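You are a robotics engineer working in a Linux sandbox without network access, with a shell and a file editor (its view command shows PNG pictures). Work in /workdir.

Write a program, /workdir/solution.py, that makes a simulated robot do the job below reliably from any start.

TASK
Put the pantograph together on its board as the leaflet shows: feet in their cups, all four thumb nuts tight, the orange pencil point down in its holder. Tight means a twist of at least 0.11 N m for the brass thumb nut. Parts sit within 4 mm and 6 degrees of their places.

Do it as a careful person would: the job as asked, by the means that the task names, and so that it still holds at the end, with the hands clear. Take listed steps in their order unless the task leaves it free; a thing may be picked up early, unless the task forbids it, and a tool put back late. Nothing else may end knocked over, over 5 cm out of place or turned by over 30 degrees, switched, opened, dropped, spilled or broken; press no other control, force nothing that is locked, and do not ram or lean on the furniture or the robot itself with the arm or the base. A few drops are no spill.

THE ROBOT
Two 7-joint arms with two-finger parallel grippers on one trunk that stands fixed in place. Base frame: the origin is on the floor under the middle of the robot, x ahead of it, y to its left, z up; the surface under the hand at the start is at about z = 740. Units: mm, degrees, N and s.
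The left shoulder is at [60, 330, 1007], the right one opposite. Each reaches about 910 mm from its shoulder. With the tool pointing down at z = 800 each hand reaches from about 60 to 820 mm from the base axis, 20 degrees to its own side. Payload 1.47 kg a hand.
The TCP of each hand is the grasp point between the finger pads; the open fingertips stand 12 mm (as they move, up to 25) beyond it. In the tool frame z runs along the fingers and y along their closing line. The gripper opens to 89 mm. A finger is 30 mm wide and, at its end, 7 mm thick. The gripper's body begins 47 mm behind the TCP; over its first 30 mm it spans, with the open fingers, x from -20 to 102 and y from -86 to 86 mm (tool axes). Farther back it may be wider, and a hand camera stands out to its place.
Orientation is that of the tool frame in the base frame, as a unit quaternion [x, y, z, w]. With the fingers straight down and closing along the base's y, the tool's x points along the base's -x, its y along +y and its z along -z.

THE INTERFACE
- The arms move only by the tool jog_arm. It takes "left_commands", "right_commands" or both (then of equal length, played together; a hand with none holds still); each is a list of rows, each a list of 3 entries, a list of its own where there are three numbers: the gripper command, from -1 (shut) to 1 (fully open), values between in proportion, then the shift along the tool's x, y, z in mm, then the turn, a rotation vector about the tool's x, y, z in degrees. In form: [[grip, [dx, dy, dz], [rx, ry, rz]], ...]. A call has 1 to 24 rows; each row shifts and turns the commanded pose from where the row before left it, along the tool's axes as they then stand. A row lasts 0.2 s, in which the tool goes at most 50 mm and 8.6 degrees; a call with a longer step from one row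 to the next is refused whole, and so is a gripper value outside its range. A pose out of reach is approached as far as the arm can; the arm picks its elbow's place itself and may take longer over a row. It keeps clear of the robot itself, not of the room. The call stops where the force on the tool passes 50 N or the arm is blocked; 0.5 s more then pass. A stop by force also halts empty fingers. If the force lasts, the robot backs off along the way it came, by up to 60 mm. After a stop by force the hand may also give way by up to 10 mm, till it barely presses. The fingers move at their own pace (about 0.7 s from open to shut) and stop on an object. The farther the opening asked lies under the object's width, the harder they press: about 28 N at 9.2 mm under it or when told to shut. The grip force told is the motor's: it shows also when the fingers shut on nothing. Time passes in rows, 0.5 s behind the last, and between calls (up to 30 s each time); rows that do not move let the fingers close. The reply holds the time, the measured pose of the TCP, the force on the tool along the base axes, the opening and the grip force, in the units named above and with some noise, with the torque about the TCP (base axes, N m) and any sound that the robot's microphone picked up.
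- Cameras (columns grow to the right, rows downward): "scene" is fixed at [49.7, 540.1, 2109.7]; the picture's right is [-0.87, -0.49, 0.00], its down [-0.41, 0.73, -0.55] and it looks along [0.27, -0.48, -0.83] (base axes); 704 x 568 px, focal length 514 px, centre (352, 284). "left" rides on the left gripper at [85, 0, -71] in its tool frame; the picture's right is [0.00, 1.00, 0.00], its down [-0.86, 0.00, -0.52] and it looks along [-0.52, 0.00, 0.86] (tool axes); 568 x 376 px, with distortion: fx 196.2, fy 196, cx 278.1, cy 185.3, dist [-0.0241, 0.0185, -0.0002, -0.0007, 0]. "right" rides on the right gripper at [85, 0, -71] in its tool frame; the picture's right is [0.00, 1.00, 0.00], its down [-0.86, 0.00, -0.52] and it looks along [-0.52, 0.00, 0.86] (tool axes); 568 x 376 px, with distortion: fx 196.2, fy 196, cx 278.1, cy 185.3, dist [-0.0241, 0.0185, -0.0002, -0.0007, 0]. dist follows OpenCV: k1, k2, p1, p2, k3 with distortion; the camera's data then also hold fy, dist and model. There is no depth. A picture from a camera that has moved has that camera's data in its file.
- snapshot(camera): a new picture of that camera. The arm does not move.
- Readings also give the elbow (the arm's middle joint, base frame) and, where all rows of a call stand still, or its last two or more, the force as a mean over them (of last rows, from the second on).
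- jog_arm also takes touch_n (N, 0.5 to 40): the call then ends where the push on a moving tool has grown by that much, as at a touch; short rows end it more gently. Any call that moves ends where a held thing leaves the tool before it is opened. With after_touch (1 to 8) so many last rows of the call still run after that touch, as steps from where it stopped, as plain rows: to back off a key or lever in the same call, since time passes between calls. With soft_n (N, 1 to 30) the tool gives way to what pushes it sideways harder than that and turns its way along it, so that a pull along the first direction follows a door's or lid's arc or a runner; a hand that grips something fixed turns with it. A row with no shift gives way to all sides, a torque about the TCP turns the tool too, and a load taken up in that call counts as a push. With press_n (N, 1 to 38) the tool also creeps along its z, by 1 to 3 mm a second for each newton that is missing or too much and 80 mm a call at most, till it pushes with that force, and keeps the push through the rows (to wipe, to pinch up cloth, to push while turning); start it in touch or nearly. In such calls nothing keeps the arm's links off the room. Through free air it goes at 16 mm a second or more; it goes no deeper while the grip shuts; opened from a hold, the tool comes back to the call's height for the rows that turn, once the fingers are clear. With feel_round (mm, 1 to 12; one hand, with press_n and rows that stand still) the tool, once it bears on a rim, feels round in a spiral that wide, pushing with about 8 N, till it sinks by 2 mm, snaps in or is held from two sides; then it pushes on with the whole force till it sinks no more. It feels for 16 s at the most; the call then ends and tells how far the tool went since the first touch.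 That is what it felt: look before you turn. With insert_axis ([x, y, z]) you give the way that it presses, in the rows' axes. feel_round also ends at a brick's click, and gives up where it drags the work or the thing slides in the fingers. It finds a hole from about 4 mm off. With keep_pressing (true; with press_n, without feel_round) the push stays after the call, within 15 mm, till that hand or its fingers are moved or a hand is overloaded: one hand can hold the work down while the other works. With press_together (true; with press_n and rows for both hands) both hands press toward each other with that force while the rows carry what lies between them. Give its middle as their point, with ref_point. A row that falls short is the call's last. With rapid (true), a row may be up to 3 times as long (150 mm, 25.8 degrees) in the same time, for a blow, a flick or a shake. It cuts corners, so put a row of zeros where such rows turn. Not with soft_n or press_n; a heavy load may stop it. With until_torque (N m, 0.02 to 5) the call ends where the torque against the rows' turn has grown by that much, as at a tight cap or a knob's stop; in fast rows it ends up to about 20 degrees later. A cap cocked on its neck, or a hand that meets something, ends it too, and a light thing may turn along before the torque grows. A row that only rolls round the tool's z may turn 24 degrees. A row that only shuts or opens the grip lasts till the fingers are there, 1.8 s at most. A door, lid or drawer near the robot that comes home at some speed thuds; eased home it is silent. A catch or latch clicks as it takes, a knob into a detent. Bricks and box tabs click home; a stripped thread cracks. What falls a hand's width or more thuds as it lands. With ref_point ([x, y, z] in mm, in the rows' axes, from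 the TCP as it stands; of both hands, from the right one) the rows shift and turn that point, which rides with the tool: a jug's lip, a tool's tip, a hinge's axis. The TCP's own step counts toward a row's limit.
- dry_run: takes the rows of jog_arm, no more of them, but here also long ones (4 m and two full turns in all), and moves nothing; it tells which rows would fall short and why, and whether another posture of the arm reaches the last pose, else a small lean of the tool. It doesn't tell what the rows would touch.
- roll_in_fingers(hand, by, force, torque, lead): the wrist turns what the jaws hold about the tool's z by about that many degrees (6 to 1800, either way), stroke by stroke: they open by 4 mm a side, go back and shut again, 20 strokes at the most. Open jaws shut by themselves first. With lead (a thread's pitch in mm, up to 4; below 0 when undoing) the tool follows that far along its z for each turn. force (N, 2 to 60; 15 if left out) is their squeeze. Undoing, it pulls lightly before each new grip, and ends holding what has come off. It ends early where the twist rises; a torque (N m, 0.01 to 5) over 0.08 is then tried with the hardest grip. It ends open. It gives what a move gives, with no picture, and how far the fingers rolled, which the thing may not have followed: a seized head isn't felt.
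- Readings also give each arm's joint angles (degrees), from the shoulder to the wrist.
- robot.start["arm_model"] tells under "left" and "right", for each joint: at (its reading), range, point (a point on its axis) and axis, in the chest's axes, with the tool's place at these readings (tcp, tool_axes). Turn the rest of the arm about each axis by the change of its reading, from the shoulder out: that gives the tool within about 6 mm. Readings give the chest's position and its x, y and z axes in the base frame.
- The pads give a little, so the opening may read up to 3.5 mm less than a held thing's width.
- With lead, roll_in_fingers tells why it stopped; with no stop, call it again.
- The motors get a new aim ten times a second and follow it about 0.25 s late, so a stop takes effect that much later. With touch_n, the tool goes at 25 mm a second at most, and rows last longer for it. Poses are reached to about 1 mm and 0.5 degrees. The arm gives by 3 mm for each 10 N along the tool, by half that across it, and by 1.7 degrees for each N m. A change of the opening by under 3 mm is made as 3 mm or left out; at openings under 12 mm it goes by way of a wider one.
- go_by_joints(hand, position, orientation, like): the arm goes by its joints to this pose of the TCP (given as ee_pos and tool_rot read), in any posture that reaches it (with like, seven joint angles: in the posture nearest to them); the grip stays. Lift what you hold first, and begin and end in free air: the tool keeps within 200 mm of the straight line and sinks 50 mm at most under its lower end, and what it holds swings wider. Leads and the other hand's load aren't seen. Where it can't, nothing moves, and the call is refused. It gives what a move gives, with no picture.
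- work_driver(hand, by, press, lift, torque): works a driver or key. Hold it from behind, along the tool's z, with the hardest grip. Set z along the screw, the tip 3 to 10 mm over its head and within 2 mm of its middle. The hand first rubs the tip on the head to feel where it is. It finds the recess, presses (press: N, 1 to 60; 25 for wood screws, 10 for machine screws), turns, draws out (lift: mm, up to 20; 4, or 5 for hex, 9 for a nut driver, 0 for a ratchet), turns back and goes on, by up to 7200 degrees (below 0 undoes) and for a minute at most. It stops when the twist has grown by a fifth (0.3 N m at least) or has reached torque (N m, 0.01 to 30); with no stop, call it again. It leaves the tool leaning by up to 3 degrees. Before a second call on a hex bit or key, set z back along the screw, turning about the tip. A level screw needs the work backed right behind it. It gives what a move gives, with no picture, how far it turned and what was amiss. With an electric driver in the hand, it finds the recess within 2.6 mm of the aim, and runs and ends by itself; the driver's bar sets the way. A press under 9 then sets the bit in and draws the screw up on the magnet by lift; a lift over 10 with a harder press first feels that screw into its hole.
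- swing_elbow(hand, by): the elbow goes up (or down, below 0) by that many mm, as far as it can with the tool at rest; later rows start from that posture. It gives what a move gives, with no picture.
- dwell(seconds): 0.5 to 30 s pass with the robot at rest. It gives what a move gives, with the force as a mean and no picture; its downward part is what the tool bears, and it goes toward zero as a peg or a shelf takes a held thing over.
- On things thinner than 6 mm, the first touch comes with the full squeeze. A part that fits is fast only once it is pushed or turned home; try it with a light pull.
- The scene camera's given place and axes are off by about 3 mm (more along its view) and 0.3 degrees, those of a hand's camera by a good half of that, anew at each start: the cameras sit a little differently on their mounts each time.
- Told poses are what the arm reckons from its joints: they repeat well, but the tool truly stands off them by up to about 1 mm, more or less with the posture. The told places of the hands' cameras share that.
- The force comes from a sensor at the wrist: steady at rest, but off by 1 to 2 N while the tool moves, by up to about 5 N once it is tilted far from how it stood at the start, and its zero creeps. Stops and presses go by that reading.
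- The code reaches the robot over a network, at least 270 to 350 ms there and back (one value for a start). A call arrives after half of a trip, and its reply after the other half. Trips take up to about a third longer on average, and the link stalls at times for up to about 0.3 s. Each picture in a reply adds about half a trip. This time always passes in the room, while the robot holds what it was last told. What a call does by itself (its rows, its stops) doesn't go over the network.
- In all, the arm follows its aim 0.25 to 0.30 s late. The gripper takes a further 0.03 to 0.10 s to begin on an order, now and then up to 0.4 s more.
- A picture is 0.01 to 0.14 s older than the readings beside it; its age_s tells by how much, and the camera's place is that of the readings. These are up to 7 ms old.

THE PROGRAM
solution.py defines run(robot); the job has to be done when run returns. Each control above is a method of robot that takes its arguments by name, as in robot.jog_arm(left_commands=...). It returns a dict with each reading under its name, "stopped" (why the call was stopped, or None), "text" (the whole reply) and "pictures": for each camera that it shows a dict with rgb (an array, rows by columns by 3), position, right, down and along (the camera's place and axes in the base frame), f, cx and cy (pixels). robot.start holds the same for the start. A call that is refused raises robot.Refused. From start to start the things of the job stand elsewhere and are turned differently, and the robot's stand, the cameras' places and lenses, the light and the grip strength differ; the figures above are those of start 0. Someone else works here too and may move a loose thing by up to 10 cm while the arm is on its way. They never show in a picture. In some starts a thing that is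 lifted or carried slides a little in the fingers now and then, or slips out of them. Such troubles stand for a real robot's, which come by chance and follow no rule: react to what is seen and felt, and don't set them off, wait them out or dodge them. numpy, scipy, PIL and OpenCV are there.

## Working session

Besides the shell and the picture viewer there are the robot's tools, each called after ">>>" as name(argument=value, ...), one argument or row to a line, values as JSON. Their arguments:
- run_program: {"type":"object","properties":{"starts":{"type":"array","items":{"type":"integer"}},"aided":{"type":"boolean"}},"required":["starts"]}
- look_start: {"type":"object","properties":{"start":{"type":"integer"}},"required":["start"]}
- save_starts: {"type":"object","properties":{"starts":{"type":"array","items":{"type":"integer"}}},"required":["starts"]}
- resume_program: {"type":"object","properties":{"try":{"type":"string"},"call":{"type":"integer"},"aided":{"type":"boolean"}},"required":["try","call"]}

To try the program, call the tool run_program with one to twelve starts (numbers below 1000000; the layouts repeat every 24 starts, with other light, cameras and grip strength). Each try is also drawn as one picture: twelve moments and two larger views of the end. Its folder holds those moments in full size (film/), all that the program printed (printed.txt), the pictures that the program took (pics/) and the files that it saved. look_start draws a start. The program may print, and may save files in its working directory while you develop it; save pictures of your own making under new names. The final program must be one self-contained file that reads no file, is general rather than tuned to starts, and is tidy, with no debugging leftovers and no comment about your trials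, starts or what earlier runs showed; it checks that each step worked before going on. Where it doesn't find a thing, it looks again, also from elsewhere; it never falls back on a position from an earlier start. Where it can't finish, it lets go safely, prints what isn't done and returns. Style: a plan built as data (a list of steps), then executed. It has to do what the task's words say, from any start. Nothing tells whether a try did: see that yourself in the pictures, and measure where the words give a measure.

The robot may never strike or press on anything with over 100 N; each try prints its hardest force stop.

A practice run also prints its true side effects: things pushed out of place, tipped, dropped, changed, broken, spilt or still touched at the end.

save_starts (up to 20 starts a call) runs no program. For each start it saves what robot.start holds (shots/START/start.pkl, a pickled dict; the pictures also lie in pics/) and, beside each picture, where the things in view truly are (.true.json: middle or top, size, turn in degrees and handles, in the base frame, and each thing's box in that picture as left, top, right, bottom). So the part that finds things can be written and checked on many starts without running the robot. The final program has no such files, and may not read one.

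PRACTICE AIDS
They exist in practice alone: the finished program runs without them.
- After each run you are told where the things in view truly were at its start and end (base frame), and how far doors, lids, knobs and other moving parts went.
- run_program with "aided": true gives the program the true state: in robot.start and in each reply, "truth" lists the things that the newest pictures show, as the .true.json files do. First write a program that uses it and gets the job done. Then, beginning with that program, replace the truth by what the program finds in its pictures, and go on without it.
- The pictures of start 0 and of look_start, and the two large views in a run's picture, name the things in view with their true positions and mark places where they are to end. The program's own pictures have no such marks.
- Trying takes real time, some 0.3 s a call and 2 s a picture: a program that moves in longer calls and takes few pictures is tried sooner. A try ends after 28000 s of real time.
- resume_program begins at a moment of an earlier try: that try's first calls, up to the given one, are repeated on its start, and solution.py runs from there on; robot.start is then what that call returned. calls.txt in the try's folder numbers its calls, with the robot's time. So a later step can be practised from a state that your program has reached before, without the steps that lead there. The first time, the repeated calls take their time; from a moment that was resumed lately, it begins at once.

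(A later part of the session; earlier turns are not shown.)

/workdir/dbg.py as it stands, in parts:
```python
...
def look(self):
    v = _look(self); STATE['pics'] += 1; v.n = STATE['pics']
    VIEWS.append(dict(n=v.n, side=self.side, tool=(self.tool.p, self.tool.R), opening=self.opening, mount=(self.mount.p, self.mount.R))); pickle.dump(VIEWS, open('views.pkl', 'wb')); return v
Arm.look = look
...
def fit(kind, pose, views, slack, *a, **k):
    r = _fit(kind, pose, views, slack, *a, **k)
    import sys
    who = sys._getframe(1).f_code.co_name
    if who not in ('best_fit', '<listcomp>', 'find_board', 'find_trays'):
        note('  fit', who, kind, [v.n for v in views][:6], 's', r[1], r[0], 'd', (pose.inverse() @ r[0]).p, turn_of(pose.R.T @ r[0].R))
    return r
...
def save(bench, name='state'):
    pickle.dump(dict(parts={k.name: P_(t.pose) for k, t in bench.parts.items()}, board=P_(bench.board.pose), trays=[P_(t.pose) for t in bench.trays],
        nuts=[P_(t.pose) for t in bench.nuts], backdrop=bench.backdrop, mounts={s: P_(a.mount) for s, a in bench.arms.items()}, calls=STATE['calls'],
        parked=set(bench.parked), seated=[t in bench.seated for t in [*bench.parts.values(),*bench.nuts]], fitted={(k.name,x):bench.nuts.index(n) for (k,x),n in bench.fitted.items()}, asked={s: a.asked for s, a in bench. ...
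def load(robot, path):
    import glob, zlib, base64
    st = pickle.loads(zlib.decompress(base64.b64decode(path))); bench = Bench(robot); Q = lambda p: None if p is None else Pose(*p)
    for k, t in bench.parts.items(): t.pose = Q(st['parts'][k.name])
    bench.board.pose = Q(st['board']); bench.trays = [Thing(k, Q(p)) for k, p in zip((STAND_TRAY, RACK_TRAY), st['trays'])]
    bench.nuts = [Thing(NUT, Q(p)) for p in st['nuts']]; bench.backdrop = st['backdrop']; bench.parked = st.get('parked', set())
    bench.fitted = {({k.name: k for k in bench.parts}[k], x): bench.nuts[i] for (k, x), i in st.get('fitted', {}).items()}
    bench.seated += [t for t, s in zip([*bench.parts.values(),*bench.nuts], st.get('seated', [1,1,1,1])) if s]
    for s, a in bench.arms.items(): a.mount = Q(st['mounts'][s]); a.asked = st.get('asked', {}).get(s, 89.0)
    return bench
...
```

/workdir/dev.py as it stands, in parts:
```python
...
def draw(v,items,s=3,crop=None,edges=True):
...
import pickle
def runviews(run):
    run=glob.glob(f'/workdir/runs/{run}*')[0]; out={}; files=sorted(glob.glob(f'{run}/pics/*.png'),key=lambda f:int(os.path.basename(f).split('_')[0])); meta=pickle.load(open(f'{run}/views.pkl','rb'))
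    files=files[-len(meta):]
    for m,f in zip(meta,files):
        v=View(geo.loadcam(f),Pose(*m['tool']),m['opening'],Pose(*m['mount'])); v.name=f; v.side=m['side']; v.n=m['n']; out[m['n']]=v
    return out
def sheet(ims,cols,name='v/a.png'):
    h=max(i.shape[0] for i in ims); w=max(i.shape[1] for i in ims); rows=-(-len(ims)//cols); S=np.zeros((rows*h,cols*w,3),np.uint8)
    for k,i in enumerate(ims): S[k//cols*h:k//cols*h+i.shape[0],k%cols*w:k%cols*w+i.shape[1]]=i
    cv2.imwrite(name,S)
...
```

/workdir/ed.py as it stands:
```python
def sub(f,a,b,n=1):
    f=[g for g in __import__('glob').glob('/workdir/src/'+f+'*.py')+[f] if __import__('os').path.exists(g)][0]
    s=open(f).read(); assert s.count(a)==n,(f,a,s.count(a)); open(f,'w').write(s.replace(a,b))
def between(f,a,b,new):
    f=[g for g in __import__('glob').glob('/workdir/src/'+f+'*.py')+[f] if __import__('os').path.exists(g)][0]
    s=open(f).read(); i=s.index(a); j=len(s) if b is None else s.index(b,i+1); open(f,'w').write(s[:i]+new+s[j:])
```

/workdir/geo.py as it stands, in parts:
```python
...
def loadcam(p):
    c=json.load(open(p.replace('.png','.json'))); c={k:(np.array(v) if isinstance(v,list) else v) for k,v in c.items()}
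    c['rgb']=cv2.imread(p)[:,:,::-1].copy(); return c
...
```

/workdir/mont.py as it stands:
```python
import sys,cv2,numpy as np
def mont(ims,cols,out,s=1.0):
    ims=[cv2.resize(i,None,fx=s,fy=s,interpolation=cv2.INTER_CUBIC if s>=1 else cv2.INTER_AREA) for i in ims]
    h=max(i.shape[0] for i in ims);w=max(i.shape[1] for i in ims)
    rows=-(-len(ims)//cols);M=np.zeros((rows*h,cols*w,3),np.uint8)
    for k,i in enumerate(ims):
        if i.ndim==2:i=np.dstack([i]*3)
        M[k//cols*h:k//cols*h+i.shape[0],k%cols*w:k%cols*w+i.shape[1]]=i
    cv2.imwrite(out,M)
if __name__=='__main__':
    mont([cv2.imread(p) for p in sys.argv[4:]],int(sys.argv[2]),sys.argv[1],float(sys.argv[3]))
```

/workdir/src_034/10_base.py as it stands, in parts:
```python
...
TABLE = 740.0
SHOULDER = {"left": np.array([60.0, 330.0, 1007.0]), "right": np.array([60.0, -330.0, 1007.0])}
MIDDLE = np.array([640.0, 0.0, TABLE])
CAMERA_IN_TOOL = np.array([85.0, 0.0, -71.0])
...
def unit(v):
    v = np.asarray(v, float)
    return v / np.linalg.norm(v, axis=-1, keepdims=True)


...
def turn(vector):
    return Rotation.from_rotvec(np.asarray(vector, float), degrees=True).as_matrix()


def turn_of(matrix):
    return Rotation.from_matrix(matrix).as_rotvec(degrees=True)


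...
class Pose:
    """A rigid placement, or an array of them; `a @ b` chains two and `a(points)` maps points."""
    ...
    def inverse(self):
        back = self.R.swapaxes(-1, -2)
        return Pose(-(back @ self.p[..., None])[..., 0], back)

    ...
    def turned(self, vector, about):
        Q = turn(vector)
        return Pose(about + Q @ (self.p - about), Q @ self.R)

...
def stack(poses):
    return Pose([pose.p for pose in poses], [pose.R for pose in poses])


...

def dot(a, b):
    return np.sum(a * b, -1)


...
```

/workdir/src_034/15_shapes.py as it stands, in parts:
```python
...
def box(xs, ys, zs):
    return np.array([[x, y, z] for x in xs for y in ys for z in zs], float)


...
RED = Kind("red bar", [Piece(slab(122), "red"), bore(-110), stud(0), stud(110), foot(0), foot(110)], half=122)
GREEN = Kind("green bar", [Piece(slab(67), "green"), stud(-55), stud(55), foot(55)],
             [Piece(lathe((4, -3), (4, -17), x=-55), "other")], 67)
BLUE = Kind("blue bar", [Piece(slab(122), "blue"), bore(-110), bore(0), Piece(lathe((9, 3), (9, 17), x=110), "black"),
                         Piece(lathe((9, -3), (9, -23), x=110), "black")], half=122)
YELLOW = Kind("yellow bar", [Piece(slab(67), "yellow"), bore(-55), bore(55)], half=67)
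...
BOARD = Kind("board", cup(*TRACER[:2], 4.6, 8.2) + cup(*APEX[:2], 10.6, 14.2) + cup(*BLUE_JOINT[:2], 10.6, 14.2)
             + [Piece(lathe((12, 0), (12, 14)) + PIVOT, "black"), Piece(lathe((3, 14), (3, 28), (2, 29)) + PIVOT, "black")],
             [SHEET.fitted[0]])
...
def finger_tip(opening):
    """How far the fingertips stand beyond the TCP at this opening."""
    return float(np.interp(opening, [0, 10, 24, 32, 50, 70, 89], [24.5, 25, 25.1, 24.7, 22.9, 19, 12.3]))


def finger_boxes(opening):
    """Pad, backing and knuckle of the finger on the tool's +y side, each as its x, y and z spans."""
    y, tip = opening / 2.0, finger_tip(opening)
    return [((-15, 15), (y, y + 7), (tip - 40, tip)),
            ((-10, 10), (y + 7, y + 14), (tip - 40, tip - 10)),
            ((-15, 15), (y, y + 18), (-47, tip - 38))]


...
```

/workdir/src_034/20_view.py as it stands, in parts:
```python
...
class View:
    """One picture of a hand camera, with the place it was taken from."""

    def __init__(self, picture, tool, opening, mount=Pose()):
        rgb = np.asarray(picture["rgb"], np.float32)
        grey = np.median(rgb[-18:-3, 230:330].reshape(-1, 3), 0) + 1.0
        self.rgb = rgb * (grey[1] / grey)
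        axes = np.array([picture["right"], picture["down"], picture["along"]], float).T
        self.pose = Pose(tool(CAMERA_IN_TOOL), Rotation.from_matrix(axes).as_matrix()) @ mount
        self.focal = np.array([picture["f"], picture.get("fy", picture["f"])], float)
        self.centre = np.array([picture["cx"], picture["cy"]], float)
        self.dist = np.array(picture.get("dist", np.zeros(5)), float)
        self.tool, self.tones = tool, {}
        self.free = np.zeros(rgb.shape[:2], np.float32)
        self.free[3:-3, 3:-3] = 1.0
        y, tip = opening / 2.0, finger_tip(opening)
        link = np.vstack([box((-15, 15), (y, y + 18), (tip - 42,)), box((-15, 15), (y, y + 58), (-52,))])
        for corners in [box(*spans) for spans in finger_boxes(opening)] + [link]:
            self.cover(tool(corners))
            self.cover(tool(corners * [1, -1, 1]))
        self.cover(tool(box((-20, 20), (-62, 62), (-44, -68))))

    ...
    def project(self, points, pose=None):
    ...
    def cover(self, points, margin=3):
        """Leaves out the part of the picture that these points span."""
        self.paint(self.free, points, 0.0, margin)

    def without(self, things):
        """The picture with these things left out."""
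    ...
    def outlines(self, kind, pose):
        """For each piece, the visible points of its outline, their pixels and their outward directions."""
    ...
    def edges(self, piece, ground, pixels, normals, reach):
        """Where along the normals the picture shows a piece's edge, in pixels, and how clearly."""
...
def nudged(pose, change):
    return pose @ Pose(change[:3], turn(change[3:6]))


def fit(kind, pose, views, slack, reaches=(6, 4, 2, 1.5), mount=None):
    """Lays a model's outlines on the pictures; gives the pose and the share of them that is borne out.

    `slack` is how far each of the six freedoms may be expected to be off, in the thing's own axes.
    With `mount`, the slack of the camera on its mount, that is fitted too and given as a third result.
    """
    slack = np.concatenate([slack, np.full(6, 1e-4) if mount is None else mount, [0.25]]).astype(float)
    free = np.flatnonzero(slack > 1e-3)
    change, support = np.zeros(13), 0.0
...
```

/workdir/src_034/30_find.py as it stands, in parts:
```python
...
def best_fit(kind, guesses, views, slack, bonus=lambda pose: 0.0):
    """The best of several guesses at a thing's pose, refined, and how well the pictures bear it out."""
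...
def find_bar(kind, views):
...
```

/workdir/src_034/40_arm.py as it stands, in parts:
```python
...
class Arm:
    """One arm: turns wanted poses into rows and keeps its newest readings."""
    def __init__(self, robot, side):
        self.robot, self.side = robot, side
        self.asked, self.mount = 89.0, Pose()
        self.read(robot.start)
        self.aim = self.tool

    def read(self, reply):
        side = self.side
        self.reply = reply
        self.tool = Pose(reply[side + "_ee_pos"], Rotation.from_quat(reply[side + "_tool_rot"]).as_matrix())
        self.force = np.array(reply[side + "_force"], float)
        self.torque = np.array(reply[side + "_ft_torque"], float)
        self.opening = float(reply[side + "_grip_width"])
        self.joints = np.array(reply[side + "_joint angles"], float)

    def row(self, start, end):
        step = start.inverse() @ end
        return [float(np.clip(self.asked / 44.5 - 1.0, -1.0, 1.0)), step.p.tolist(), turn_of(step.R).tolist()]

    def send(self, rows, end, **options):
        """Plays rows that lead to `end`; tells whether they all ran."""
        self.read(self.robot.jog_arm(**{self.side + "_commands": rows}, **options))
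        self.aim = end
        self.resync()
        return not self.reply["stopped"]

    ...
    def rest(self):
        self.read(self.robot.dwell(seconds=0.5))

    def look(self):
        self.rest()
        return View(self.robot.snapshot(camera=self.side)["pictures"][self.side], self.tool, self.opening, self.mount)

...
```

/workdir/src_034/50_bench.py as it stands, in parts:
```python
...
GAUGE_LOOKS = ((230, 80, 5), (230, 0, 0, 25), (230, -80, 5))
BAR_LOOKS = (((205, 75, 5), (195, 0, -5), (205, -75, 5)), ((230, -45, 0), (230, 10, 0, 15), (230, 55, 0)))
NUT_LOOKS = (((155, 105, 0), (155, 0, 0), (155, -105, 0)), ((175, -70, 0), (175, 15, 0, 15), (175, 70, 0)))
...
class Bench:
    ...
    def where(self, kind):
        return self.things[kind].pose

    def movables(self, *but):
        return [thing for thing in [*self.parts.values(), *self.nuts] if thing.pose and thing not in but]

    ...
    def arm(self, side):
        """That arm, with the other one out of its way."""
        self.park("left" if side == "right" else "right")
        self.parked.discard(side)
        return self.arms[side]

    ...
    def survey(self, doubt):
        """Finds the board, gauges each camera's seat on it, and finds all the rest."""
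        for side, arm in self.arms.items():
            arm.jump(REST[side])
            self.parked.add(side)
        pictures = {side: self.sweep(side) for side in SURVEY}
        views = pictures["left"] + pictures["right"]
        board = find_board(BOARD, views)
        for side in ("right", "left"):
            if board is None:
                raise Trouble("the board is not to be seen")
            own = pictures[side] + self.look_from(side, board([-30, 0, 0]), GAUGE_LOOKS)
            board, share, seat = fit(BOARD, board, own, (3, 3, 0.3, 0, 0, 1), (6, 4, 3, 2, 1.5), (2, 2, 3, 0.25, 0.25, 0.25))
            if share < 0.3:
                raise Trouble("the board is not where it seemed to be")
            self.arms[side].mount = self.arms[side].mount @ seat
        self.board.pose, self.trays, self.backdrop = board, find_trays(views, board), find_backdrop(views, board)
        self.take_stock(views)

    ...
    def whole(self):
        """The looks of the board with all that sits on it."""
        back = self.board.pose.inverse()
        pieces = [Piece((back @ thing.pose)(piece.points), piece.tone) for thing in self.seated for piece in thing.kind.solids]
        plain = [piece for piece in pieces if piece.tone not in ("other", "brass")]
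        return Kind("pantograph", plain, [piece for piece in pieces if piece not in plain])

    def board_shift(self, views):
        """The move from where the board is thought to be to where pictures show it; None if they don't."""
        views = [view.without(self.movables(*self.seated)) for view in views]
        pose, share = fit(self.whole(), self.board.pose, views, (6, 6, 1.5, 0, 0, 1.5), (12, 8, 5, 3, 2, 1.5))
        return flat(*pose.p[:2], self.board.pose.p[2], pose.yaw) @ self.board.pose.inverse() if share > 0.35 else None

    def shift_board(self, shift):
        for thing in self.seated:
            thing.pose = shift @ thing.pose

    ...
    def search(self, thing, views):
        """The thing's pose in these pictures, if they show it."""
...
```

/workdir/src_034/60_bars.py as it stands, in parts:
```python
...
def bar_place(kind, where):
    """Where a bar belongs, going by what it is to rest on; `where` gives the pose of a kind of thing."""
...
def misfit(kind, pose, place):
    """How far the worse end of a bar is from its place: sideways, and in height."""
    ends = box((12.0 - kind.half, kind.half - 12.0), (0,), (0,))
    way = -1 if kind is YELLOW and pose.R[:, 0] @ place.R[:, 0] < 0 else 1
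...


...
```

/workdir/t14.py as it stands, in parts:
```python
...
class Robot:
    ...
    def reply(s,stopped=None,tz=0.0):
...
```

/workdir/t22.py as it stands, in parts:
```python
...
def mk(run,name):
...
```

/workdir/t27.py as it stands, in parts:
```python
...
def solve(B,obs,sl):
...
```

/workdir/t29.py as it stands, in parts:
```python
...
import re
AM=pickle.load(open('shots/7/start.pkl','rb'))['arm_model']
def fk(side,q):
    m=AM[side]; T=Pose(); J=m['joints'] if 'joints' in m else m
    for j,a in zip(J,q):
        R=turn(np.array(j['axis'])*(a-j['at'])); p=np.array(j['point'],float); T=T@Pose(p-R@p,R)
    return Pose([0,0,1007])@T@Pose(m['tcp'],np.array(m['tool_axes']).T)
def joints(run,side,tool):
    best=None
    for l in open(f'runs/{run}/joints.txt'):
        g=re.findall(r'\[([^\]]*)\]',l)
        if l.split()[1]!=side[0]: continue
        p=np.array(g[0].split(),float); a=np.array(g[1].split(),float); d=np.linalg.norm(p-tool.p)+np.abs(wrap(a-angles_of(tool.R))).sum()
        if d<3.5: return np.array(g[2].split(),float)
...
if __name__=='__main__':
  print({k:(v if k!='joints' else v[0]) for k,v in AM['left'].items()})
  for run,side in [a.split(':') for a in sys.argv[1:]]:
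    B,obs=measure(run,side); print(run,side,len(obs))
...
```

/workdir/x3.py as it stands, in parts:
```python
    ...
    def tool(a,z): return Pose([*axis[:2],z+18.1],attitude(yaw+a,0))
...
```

```bash
cd /workdir; python3 - <<'E'
from ed import *
between('t29.py','def fk(','def joints(','''def fk(side,q):
    m=AM[side]; T=Pose()
    for ax,p,at,a in zip(m['axis'],m['point'],m['at'],q):
        R=turn(unit(ax)*(a-at)); p=np.array(p,float); T=T@Pose(p-R@p,R)
    return Pose([0,0,1007])@T@Pose(m['tcp'],Rotation.from_matrix(np.array(m['tool_axes']).T).as_matrix())
''')
sub('t29.py',"  print({k:(v if k!='joints' else v[0]) for k,v in AM['left'].items()})\n","")
E
python3 t29.py 034_start31:left 034_start31:right 027_start19:right 027_start19:left
```

```text
034_start31 left 25
  0 rms 0.85 [1.03 1.29 0.57 0.08] [ 2.71 -1.14 -3.14 -0.83 -0.39  0.32] [0. 0. 0. 0. 0. 0. 0.] [0. 0. 0.] [0. 0. 0.] [0. 0. 0.] [0. 0. 0.] [0. 0. 0.] [0. 0. 0.] [0. 0. 0.]
  0.1 rms 0.11 [1.57 1.61 0.03 0.  ] [ 0.48  0.38 -2.1  -0.38  0.07 -0.02] [-0.01 -0.2   0.23  0.26 -0.5  -0.25  0.02] [-0.6 -1.1 -0.1] [-0.3 -2.1  0.7] [-1.2 -2.2  0.8] [-1.5 -1.9  0.4] [-0.3  0.   0.2] [-1.1 -1.8  0.6] [-0.1 -0.6  0.8]
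  0.3 rms 0.09 [ 1.13  1.52 -0.08  0.04] [ 0.49  0.69 -2.07 -0.31  0.06  0.03] [-0.05 -0.22  0.24  0.31 -0.53 -0.26  0.1 ] [-0.9 -0.8 -0.4] [-0.6 -1.8  0.5] [-1.3 -1.9  0.6] [-1.6 -1.6  0.2] [-0.3  0.5  0.1] [-1.2 -1.4  0.5] [-0.1 -0.2  0.7]
  1 rms 0.09 [ 0.79  1.62 -0.1   0.08] [ 0.55  0.72 -2.06 -0.3   0.03  0.08] [-0.08 -0.23  0.24  0.32 -0.53 -0.26  0.16] [-1.  -0.6 -0.4] [-0.7 -1.5  0.5] [-1.2 -1.5  0.6] [-1.6 -1.4  0.2] [-0.3  0.9  0.1] [-1.2 -1.1  0.5] [-0.1  0.1  0.7]
034_start31 right 17
  0 rms 0.12 [ 1.03  1.74 -0.13  0.  ] [-1.38  0.15 -1.62 -0.16  0.18  0.1 ] [0. 0. 0. 0. 0. 0. 0.] [0. 0. 0.] [0. 0. 0.] [0. 0. 0.] [0. 0. 0.] [0. 0. 0.]
  0.1 rms 0.10 [ 0.33  1.48 -0.01  0.09] [-1.19 -0.08 -1.13 -0.14  0.15  0.02] [ 0.02 -0.08  0.03  0.04  0.04  0.02 -0.  ] [-0.3  0.3  0.4] [-0.3  0.4  0.5] [-0.5  0.4  0.8] [-0.4  0.4  0.7] [-0.4  0.4  0.6]
  0.3 rms 0.10 [-0.21  1.25  0.    0.13] [-1.02 -0.28 -0.64 -0.14  0.11  0.02] [ 0.06 -0.16  0.03  0.1   0.04  0.01  0.  ] [-0.7  0.5  0.6] [-0.7  0.8  1. ] [-1.   1.   1.3] [-0.9  0.8  1.2] [-0.8  0.7  1.2]
  1 rms 0.10 [-0.5   1.06  0.01  0.15] [-0.93 -0.41 -0.44 -0.15  0.09  0.01] [ 0.11 -0.19  0.01  0.12  0.02  0.01  0.03] [-0.9  0.7  0.7] [-0.9  1.1  1.1] [-1.4  1.3  1.4] [-1.2  1.   1.4] [-1.1  1.   1.4]
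027_start19 right 25
  0 rms 0.19 [ 0.23  0.93 -0.09  0.1 ] [-1.65  1.39  2.82  0.44  0.14 -0.27] [0. 0. 0. 0. 0. 0. 0.] [0. 0. 0.] [0. 0. 0.] [0. 0. 0.] [0. 0. 0.] [0. 0. 0.] [0. 0. 0.] [0. 0. 0.]
  0.1 rms 0.11 [-0.07  0.92  0.05  0.04] [-1.77  0.67  2.31  0.24  0.18 -0.24] [ 0.01  0.08 -0.04 -0.09  0.04 -0.   -0.05] [0.5 0.  0.1] [ 0.5 -0.1 -0.1] [ 0.5 -0.3 -0.1] [ 0.5 -0.1  0.2] [ 0.4 -0.2 -0.4] [ 0.4 -0.  -0.2] [ 0.3  0.2 -0.2]
  0.3 rms 0.10 [0.13 0.34 0.06 0.1 ] [-1.61  0.6   2.24  0.23  0.11 -0.12] [ 0.02  0.11 -0.   -0.12  0.07 -0.   -0.23] [0.5 0.5 0.1] [ 0.4  0.5 -0.2] [ 0.6  0.2 -0.1] [0.7 0.3 0.3] [ 0.3  0.3 -0.3] [ 0.3  0.5 -0.2] [ 0.2  0.7 -0.3]
  1 rms 0.10 [0.16 0.2  0.06 0.12] [-1.45  0.59  2.2   0.23  0.05 -0.01] [ 0.01  0.11  0.02 -0.13  0.08 -0.01 -0.38] [0.5 0.6 0.1] [ 0.4  0.6 -0.2] [ 0.6  0.3 -0.1] [0.7 0.4 0.3] [ 0.3  0.3 -0.3] [ 0.3  0.6 -0.3] [ 0.2  0.9 -0.4]
027_start19 left 20
  0 rms 0.20 [0.04 0.08 0.11 0.08] [ 2.14  0.94  1.43  0.2   0.07 -0.04] [0. 0. 0. 0. 0. 0. 0.] [0. 0. 0.] [0. 0. 0.] [0. 0. 0.] [0. 0. 0.] [0. 0. 0.] [0. 0. 0.] [0. 0. 0.]
  0.1 rms 0.16 [ 0.2  -0.13  0.04  0.05] [ 2.03  1.21  1.82  0.28  0.09 -0.02] [ 0.   -0.09 -0.02  0.09  0.03 -0.01 -0.02] [-0.5  0.2 -0.1] [-0.4  0.2  0.2] [-0.3  0.3  0.2] [-0.4  0.3  0. ] [-0.1  0.3  0.3] [-0.2  0.3  0.3] [-0.3  0.1  0.3]
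  0.3 rms 0.16 [ 0.12 -0.51  0.03  0.08] [ 1.83  1.15  2.01  0.29  0.14 -0.06] [ 0.06 -0.13 -0.1   0.14  0.01 -0.01 -0.01] [-0.8  0.4 -0.1] [-0.7  0.4  0.3] [-0.4  0.6  0.3] [-0.5  0.6  0.1] [-0.2  0.6  0.6] [-0.2  0.5  0.4] [-0.3  0.3  0.3]
  1 rms 0.16 [ 0.31 -0.21  0.03  0.06] [ 1.74  1.09  2.12  0.28  0.15 -0.05] [ 0.14 -0.16 -0.15  0.16 -0.01 -0.01  0.02] [-0.9  0.1 -0.1] [-0.7  0.   0.3] [-0.6  0.3  0.4] [-0.7  0.4  0.1] [-0.4  0.2  0.8] [-0.5  0.2  0.5] [-0.6 -0.1  0.4]
```

```bash
cd /workdir
python3 - <<'E'
import pickle
s=pickle.load(open('shots/7/start.pkl','rb')); print([k for k in s.keys()], s['chest position'], s['chest axes'])
from ed import *
sub('10','''def dot(a, b):''','''def bent(pose, hinges, angles):
    """The pose as carried along by turns of an arm's joints; `hinges` holds a point and an axis for each."""
    for (point, axis), angle in reversed(list(zip(hinges, angles))):
        pose = pose.turned(axis * angle, point)
    return pose


def dot(a, b):''')
sub('20','''    """One picture of a hand camera, with the place it was taken from."""

    def __init__(self, picture, tool, opening, mount=Pose()):
''','''    """One picture of a hand camera, with the place it was taken from."""

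    def __init__(self, picture, arm):
''')
sub('20','''        axes = np.array([picture["right"], picture["down"], picture["along"]], float).T
        self.pose = Pose(tool(CAMERA_IN_TOOL), Rotation.from_matrix(axes).as_matrix()) @ mount
''','''        axes = arm.told.R.T @ np.array([picture["right"], picture["down"], picture["along"]], float).T
        self.pose = arm.tool @ Pose(CAMERA_IN_TOOL, Rotation.from_matrix(axes).as_matrix()) @ arm.mount
''')
sub('20','''        self.tool, self.tones = tool, {}
''','''        self.tool, self.hinges, self.tones = arm.tool, arm.hinges, {}
''')
sub('20','''        y, tip = opening / 2.0, finger_tip(opening)
        link''','''        y, tip = arm.opening / 2.0, finger_tip(arm.opening)
        link''')
sub('20','''finger_boxes(opening)] + [link]:
            self.cover(tool(corners))
            self.cover(tool(corners * [1, -1, 1]))
        self.cover(tool(box(''','''finger_boxes(arm.opening)] + [link]:
            self.cover(arm.tool(corners))
            self.cover(arm.tool(corners * [1, -1, 1]))
        self.cover(arm.tool(box(''')
between('20','def fit(',None,'''def fit(kind, pose, views, slack, reaches=(6, 4, 2, 1.5), gauge=()):
    """Lays a model's outlines on the pictures; gives the pose and the share of them that is borne out.

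    `slack` is how far each of the six freedoms may be expected to be off, in the thing's own axes. With `gauge`, the same
    for the camera on its mount and for the zeros of the arm's joints, those are fitted too and given as a third result.
    """
    slack = np.concatenate([slack, [0.25], gauge]).astype(float)
    free = np.flatnonzero(slack > 1e-3)
    change, support = np.zeros(len(slack)), 0.0
    cameras = [view.pose for view in views]

    def gauged(view, camera, change):
        return bent(nudged(camera, change[7:13]), view.hinges, change[13:]) if gauge else camera

    for reach in reaches:
        now = nudged(pose, change)
        found = []
        for view, camera in zip(views, cameras):
            parts = [(now.inverse()(points), normals, *view.edges(piece, kind.tone, pixels, normals, reach),
                      np.full(len(points), float(not piece.hole and piece.tone != "other")))
                     for piece, points, pixels, normals in view.outlines(kind, now)]
            if parts:
                found.append((view, camera, *map(np.concatenate, zip(*parts))))
        if not found:
            break
        strength = np.concatenate([item[5] for item in found])
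        weight = np.where(strength > 0.25, strength, 0.0)

        def misses(change):
            placed = nudged(pose, change)
            return np.concatenate([dot(view.project(placed(points), gauged(view, camera, change)) - goal, normals) + swells * change[6]
                                   for view, camera, points, normals, goal, _, swells in found])

        miss = misses(change)
        slope = np.stack([(misses(change + step * 0.02) - miss) / 0.02 for step in np.eye(len(slack))[free]], 1)
        step = np.zeros(len(free))
        for scale in np.geomspace(reach, max(0.5, reach / 4.0), 5):
            trust = weight / (1.0 + ((miss + slope @ step) / scale) ** 2) ** 2
            prior = 1.0 / slack[free] ** 2
            step = -np.linalg.solve(slope.T * trust @ slope + np.diag(prior), slope.T * trust @ miss + prior * change[free])
        change[free] += step
        support = float(np.mean(np.minimum(1.0, 1.5 * weight) * np.exp(-(misses(change) / 1.2) ** 2)))
        support *= min(1.0, len(weight) / 24.0)
        for view, camera in zip(views, cameras):
            view.pose = gauged(view, camera, change)
    return (nudged(pose, change), support, change[7:]) if gauge else (nudged(pose, change), support)
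''')
sub('40','''        self.robot, self.side = robot, side
        self.asked, self.mount = 89.0, Pose()
''','''        self.robot, self.side, self.model = robot, side, robot.start["arm_model"][side]
        self.asked, self.mount, self.zeros = 89.0, Pose(), np.zeros(7)
''')
sub('40','''        self.tool = Pose(reply[side + "_ee_pos"]''','''        self.told = Pose(reply[side + "_ee_pos"]''')
sub('40','''        self.joints = np.array(reply[side + "_joint angles"], float)
''','''        self.joints = np.array(reply[side + "_joint angles"], float)
        link, self.hinges = Pose(CHEST), []
        for point, axis, angle in zip(self.model["point"], unit(self.model["axis"]), self.joints - self.model["at"]):
            self.hinges.append((link(point), link.R @ axis))
            link = bent(link, self.hinges[-1:], [angle])
        self.tool = bent(self.told, self.hinges, self.zeros)

    def regauge(self, errors):
        """Allows for what pictures have shown of the camera's seat and of the joints' zeros."""
        self.mount, self.zeros = nudged(self.mount, errors[:6]), self.zeros + errors[6:]
        self.read(self.reply)
''')
sub('40','''["pictures"][self.side], self.tool, self.opening, self.mount)''','''["pictures"][self.side], self)''')
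sub('10','''SHOULDER = {"left": np.array([60.0, 330.0, 1007.0]), "right": np.array([60.0, -330.0, 1007.0])}''','''CHEST = np.array([0.0, 0.0, 1007.0])
SHOULDER = {"left": CHEST + [60.0, 330.0, 0.0], "right": CHEST + [60.0, -330.0, 0.0]}''')
sub('50','''            board, share, seat = fit(BOARD, board, own, (3, 3, 0.3, 0, 0, 1), (6, 4, 3, 2, 1.5), (2, 2, 3, 0.25, 0.25, 0.25))
''','''            board, share, errors = fit(BOARD, board, own, (3, 3, 0.3, 0, 0, 1), (6, 4, 3, 2, 1.5), GAUGE_SLACK)
''')
sub('50','''            self.arms[side].mount = self.arms[side].mount @ seat
''','''            self.arms[side].regauge(errors)
''')
sub('50','''BAR_LOOKS = (''','''GAUGE_SLACK = (2, 2, 3, 0.25, 0.25, 0.25) + (0.15,) * 7
BAR_LOOKS = (''')
sub('50','''"""Finds the board, gauges each camera's seat on it, and finds all the rest."""''','''"""Finds the board, gauges each arm and its camera on it, and finds all the rest."""''')
E
grep -n "\.tool\b" src/40_arm.py | wc -l; sed -n 1,12p runs/034_start31/calls.txt; sed -n 1,8p runs/034_start31/joints.txt | cut -c1-100
```

```text
['stopped', 'text', 'clock', 'left_ee_pos', 'left_tool_rot', 'left_force', 'left_ft_torque', 'left_grip_width', 'left_gripper_force', 'left_joint angles', 'left_elbow', 'right_ee_pos', 'right_tool_rot', 'right_force', 'right_ft_torque', 'right_grip_width', 'right_gripper_force', 'right_joint angles', 'right_elbow', 'chest position', 'chest axes', 'pictures', 'arm_model'] [0.0, -0.1, 1007.1] [[1.0, 0.0, 0.0], [0.0, 1.0, 0.0], [0.0, 0.0, 1.0]]
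12
1 3.8 s go_by_joints
2 7.5 s go_by_joints
3 8.6 s jog_arm
4 10.4 s go_by_joints
5 11.7 s dwell
6 12.1 s snapshot
7 14.0 s go_by_joints
8 15.4 s dwell
9 15.7 s snapshot
10 18.8 s go_by_joints
11 20.1 s dwell
12 20.4 s snapshot
0 l [ 443.  132. 1050.] [-180.    0.    0.] J [  55.  -10.  -26.  113.   -4.   76. -149.] E [  75.  
0 r [ 346. -611. 1072.] [180.  -0.   0.] J [-54. -15.   8. 116.   2.  80. 134.] E [  49. -303. 1303.
1 l [550. 490. 940.] [18.  5. -0.] J [ -4.   7. -14. 115.   2.  53.  -1.] E [ 143.  349. 1292.] P [4
2 r [ 550. -490.  940.] [-18.   5.   0.] J [-15.   7.  -3. 115.   1.  54.  -1.] E [ 142. -355. 1292.
3 l [550. 490. 940.] [18.  5.  0.] J [ -4.   7. -14. 115.   2.  53.  -2.] E [ 143.  349. 1292.] P [4
4 l [545. 420. 945.] [ 0. 31. -0.] J [-39. -10.  30. 142.  32.  18. -37.] E [  71.  306. 1303.] P [3
5 l [545. 420. 945.] [ 0. 31. -0.] J [-39. -10.  29. 142.  32.  18. -37.] E [  71.  306. 1303.] P [3
7 l [685. 401. 945.] [-0. 31.  0.] J [ -2.  15.  -5. 115.  13.  20. -17.] E [ 184.  339. 1277.] P [4
```

```bash
cd /workdir; python3 - <<'E'
from ed import *
between('dev.py','def runviews(','def sheet(','''import re,types
AM=pickle.load(open('/workdir/shots/7/start.pkl','rb'))['arm_model']
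def fakearm(side,told,joints,opening,mount=Pose(),zeros=np.zeros(7)):
    st={'arm_model':AM,side+'_ee_pos':told.p,side+'_tool_rot':Rotation.from_matrix(told.R).as_quat(),side+'_force':[0,0,0],side+'_ft_torque':[0,0,0],side+'_grip_width':opening,side+'_joint angles':joints}
    a=Arm(types.SimpleNamespace(start=st),side); a.mount,a.zeros=mount,np.array(zeros); a.read(st); return a
def runviews(run,gauges=None,only=None):
    """gauges: {side:(mount,zeros)} to override"""
    run=glob.glob(f'/workdir/runs/{run}*')[0]; out={}; files=sorted(glob.glob(f'{run}/pics/*.png'),key=lambda f:int(os.path.basename(f).split('_')[0])); meta=pickle.load(open(f'{run}/views.pkl','rb'))
    files=files[-len(meta):]; J={(int(l.split()[0]),l.split()[1]):l for l in open(f'{run}/joints.txt')}
    calls=[int(l.split()[0]) for l in open(f'{run}/calls.txt') if 'snapshot' in l][-len(meta):]
    for m,f,c in zip(meta,files,calls):
        if only and m['n'] not in only: continue
        q=m['joints'] if 'joints' in m else np.array(re.findall(r'\\[([^\\]]*)\\]',J[c-1,m['side'][0]])[2].split(),float)
        g=gauges[m['side']] if gauges else (Pose(*m['mount']),m.get('zeros',np.zeros(7)))
        v=View(geo.loadcam(f),fakearm(m['side'],Pose(*m['tool']),q,m['opening'],*g)); v.name=f; v.side=m['side']; v.n=m['n']; out[m['n']]=v
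    return out
''')
sub('dbg.py',"tool=(self.tool.p, self.tool.R), opening","tool=(self.told.p, self.told.R), joints=self.joints, zeros=self.zeros, opening")
sub('dbg.py',"calls=STATE['calls'],\n","calls=STATE['calls'], zeros={s: a.zeros for s, a in bench.arms.items()},\n")
sub('dbg.py',"a.mount = Q(st['mounts'][s]); a.asked","a.mount = Q(st['mounts'][s]); a.zeros = st.get('zeros', {}).get(s, np.zeros(7)); a.read(a.reply); a.aim = a.tool; a.asked")
sub('dbg.py',"'d', (pose.inverse() @ r[0]).p, turn_of(pose.R.T @ r[0].R))","'d', (pose.inverse() @ r[0]).p, turn_of(pose.R.T @ r[0].R), *([r[2][:6], r[2][6:]] if len(r) > 2 else []))")
E
cat > t30.py <<'E'
from t22 import *
import ast
NONE={s:(Pose(),np.zeros(7)) for s in SHOULDER}
def gauge(run,sig,second=(3,3,.3,0,0,1)):
    st=pickle.load(open(f'runs/{run}/s0.pkl','rb')); B=Pose(*st['board']); V=runviews(run,NONE,range(3,17)); G={}; out=[]
    for side,sl in (('right',(3,3,.3,0,0,1)),('left',second)):
        B,s,e=fit(BOARD,B,[v for v in V.values() if v.side==side],sl,(6,4,3,2,1.5),(2,2,3,.25,.25,.25)+(sig,)*7)
        G[side]=(nudged(Pose(),e[:6]),e[6:]); out.append(f'{s:.2f} {B.p[:2].round(1)}')
    return G,out
def triplets(run):
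    out=[]
    for l in open(f'runs/{run}/log.txt'):
        m=re.search(r'fit board_shift pantograph \(([\d ]+)\)',l)
        if 'STEP 1 ' in l: k=1
        if m and len(m.group(1).split())==3: out.append((tuple(map(int,m.group(1).split())),None))
        m=re.search(r'SAVED s(\d+)',l)
        if m: out=[(t,s if s is not None else int(m.group(1))) for t,s in out]
    return out
if __name__=='__main__':
  for run in sys.argv[1:]:
    T=[(t,s) for t,s in triplets(run) if s and s<=9][:8]
    for sig in (0,.08,.15,.3):
        G,out=gauge(run,sig); V=runviews(run,G,{n for t,_ in T for n in t}); R=[]
        for t,s in T:
            b=mk(run,f's{min(s,4)}'); b.seated=[b.board]+[b.parts[k] for k in (RED,GREEN,BLUE,YELLOW)[:min(s,4)]]
            vs=[V[n].without(b.movables(*b.seated)) for n in t]
            p,sh=fit(b.whole(),b.board.pose,vs,(6,6,3,0,0,1.5),(8,5,3,2,1.5))
            per=[fit(b.whole(),p,[v],(3,3,0,0,0,0),(3,2,1.5))[0].p-p.p for v in vs]
            R.append((sh,p.p[2]-752,np.sqrt(np.mean(np.square(per))*3)))
        R=np.array(R); print(run,sig,*out,'| sup %.3f z %.2f zsd %.2f spread %.2f'%(R[:,0].mean(),R[:,1].mean(),R[:,1].std(),R[:,2].mean()),flush=True)
E
time python3 t30.py 034_start31 034_start15 027_start19
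```

```text
034_start31 0 0.91 [664.  118.6] 0.65 [662.3 119.5] | sup 0.669 z 1.42 zsd 0.80 spread 0.76
034_start31 0.08 0.92 [663.7 118.7] 0.87 [664.1 117.5] | sup 0.721 z 0.67 zsd 0.26 spread 0.57
034_start31 0.15 0.92 [663.5 118.9] 0.88 [663.9 117.8] | sup 0.729 z 0.63 zsd 0.30 spread 0.58
034_start31 0.3 0.92 [663.2 119.2] 0.88 [664.  118.5] | sup 0.732 z 0.61 zsd 0.35 spread 0.58
034_start15 0 0.92 [658.3  62.2] 0.86 [658.6  62.5] | sup 0.758 z 0.19 zsd 0.17 spread 0.27
034_start15 0.08 0.92 [658.2  62.2] 0.86 [658.3  62.8] | sup 0.753 z 0.05 zsd 0.25 spread 0.28
034_start15 0.15 0.92 [658.1  62.2] 0.86 [658.2  62.8] | sup 0.752 z 0.05 zsd 0.27 spread 0.28
034_start15 0.3 0.92 [658.1  62.2] 0.86 [658.1  62.5] | sup 0.751 z 0.06 zsd 0.27 spread 0.28
027_start19 0 0.92 [686.7 -32.4] 0.79 [687.  -31.5] | sup 0.668 z 1.11 zsd 0.62 spread 0.42
027_start19 0.08 0.93 [687.3 -32.9] 0.79 [687.  -31.4] | sup 0.680 z 0.82 zsd 0.42 spread 0.39
027_start19 0.15 0.93 [687.4 -32.6] 0.79 [687.  -31.3] | sup 0.681 z 0.81 zsd 0.39 spread 0.38
027_start19 0.3 0.93 [687.2 -32.1] 0.79 [686.9 -31. ] | sup 0.680 z 0.85 zsd 0.37 spread 0.38
real	0m37.626s
user	0m37.544s
sys	0m0.219s
```

```bash
cd /workdir; sed -i 's/for sig in (0,.08,.15,.3)/for sig in (0,.12)/' t30.py; R=$(ls -d runs/034_start* runs/027_start* | sed 's/runs\///' | grep -v -E "034_start31|034_start15|027_start19"); echo $R | tr ' ' '\n' | xargs -P2 -n5 python3 t30.py 2>&1 | sort | cut -c1-130
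```

```text
027_start10 0 0.90 [712.7  61. ] 0.92 [711.7  62.2] | sup 0.696 z 0.35 zsd 0.30 spread 0.43
027_start10 0.12 0.90 [712.2  60.8] 0.93 [712.4  62. ] | sup 0.708 z 0.25 zsd 0.25 spread 0.38
027_start12 0 0.92 [685.5  53.2] 0.93 [685.5  52.8] | sup 0.684 z 0.28 zsd 0.63 spread 0.43
027_start12 0.12 0.92 [686.1  53.1] 0.93 [685.8  53.5] | sup 0.685 z 0.23 zsd 0.61 spread 0.41
027_start13 0 0.90 [694.9 -43.6] 0.92 [694.9 -43.7] | sup 0.741 z -0.06 zsd 0.19 spread 0.36
027_start13 0.12 0.90 [695.1 -43.1] 0.92 [695.  -43.2] | sup 0.743 z 0.00 zsd 0.18 spread 0.36
027_start16 0 0.93 [714.3 117.6] 0.91 [715.  117.4] | sup 0.770 z 0.29 zsd 0.17 spread 0.33
027_start16 0.12 0.94 [714.9 117.2] 0.92 [714.7 118. ] | sup 0.769 z 0.17 zsd 0.15 spread 0.31
027_start2 0 0.04 [714.5  39. ] 0.06 [712.7  34.9] | sup 0.047 z -2.54 zsd 2.44 spread 1.54
027_start2 0.12 0.04 [715.4  40.7] 0.06 [715.   36.3] | sup 0.064 z -0.16 zsd 2.57 spread 1.37
027_start21 0 0.88 [ 684.1 -101.2] 0.93 [ 684.7 -100.3] | sup 0.748 z 0.24 zsd 0.33 spread 0.20
027_start21 0.12 0.89 [ 684.8 -101. ] 0.93 [ 684.6 -100.4] | sup 0.743 z 0.21 zsd 0.31 spread 0.27
027_start22 0 0.93 [673.4  63.2] 0.84 [674.  63.] | sup 0.731 z 0.03 zsd 0.25 spread 0.25
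027_start22 0.12 0.93 [673.7  63.5] 0.84 [674.2  63.2] | sup 0.734 z 0.05 zsd 0.26 spread 0.24
027_start6 0 0.92 [702.8 126.5] 0.91 [703. 126.] | sup 0.852 z 0.14 zsd 0.25 spread 0.26
027_start6 0.12 0.93 [702.1 126.1] 0.92 [703.1 126.7] | sup 0.843 z -0.04 zsd 0.15 spread 0.37
027_start9 0 0.92 [683.9 125.4] 0.94 [684.1 124.9] | sup 0.727 z 0.34 zsd 0.27 spread 0.36
027_start9 0.12 0.92 [684.7 125.2] 0.94 [684.2 125.5] | sup 0.728 z 0.36 zsd 0.31 spread 0.37
034_start17 0 0.91 [656.3   9.9] 0.93 [656.7   9.8] | sup 0.754 z -0.10 zsd 0.11 spread 0.33
034_start17 0.12 0.92 [656.4  10.4] 0.93 [656.7  10. ] | sup 0.760 z 0.01 zsd 0.16 spread 0.30
034_start20 0 0.92 [701.1  50. ] 0.92 [700.7  49.5] | sup 0.758 z 0.32 zsd 0.19 spread 0.34
034_start20 0.12 0.93 [700.6  49.6] 0.94 [700.9  50.1] | sup 0.763 z 0.21 zsd 0.18 spread 0.33
034_start25 0 0.90 [659.4  76. ] 0.93 [658.1  76. ] | sup 0.772 z 0.29 zsd 0.21 spread 0.29
034_start25 0.12 0.91 [658.9  75.5] 0.94 [658.3  75.4] | sup 0.784 z 0.22 zsd 0.26 spread 0.23
034_start35 0 0.90 [682.4   4. ] 0.91 [682.4   3. ] | sup 0.739 z 0.63 zsd 0.63 spread 0.34
034_start35 0.12 0.93 [682.7   2.8] 0.92 [682.7   2.2] | sup 0.746 z 0.29 zsd 0.30 spread 0.28
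034_start36 0 0.91 [685.1  51.9] 0.92 [685.6  52.9] | sup 0.759 z 0.41 zsd 0.28 spread 0.29
034_start36 0.12 0.93 [685.7  52.7] 0.93 [685.5  53.5] | sup 0.741 z 0.24 zsd 0.27 spread 0.35
034_start38 0 0.93 [641.2  58.8] 0.92 [641.4  59.3] | sup 0.749 z -0.38 zsd 0.17 spread 0.38
034_start38 0.12 0.93 [641.3  59.3] 0.93 [642.2  59.6] | sup 0.754 z -0.16 zsd 0.14 spread 0.34
034_start47 0 0.91 [649.5  96.3] 0.94 [650.1  96.6] | sup 0.753 z 0.20 zsd 0.21 spread 0.31
034_start47 0.12 0.92 [650.4  96.8] 0.94 [649.6  96.5] | sup 0.744 z 0.27 zsd 0.23 spread 0.37
034_start51 0 0.91 [726.8  64.8] 0.87 [725.5  65.9] | sup 0.753 z 0.26 zsd 0.21 spread 0.38
034_start51 0.12 0.91 [726.4  64.9] 0.88 [726.   65.6] | sup 0.774 z 0.31 zsd 0.18 spread 0.31
034_start53 0 0.91 [717.3  89.5] 0.94 [716.8  88.5] | sup 0.742 z 0.54 zsd 0.28 spread 0.36
034_start53 0.12 0.92 [716.8  88.7] 0.94 [716.7  88.6] | sup 0.746 z 0.50 zsd 0.20 spread 0.35
034_start54 0 0.94 [702.7 126.7] 0.92 [703.  127.2] | sup 0.754 z 0.03 zsd 0.15 spread 0.30
034_start54 0.12 0.94 [702.4 126.6] 0.92 [702.9 127.4] | sup 0.752 z 0.08 zsd 0.13 spread 0.31
```

```bash
cd /workdir; sed -i 's/(0.15,) \* 7/(0.12,) * 7/' src/50_bench.py; cat > t31.py <<'E'
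from t30 import *
run='034_start31'
G,out=gauge(run,.12); V=runviews(run,G,range(72,81)); b=mk(run,'s3'); b.seated=b.seated[:4]
ims=[]
for t in ((72,73,74),(75,76,77),(78,79,80)):
    views=[V[n] for n in t]; sh=b.board_shift(views); b.shift_board(sh); place=bar_place(YELLOW,b.where)
    pose,share=best_fit(YELLOW,[place],[v.without([b.parts[BLUE]]+b.nuts) for v in views],(3,3,3,2,3,2))
    print(t,share,misfit(YELLOW,pose,place),place.inverse()(pose(box((-55,55),(0,),(0,)))).ravel())
    p=find_bar(YELLOW,views); print(' find',p and misfit(YELLOW,p,place))
    ims+=[draw(v,[(YELLOW,pose)],s=3,crop=(place.p,90)) for v in views]
sheet(ims,3)
E
python3 t31.py
```

```text
(72, 73, 74) 0.5688405684024755 (np.float64(0.7169025905689941), np.float64(3.2962265470378043)) [-55.02   0.64   1.57  54.96  -0.72   3.3 ]
 find (np.float64(0.7008056368057), np.float64(3.266949926338498))
(75, 76, 77) 0.6182368135976353 (np.float64(0.6936640900410183), np.float64(2.152883955287848)) [-55.27   0.37   1.19  54.72  -0.63   2.15]
 find (np.float64(0.7139102052995161), np.float64(2.920108544044865))
(78, 79, 80) 0.5986509493002417 (np.float64(0.6973889071160536), np.float64(2.5112067092612733)) [-55.16   0.68   0.79  54.81  -0.62   2.51]
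 find (np.float64(0.6798359510797994), np.float64(2.506785132266941))
```

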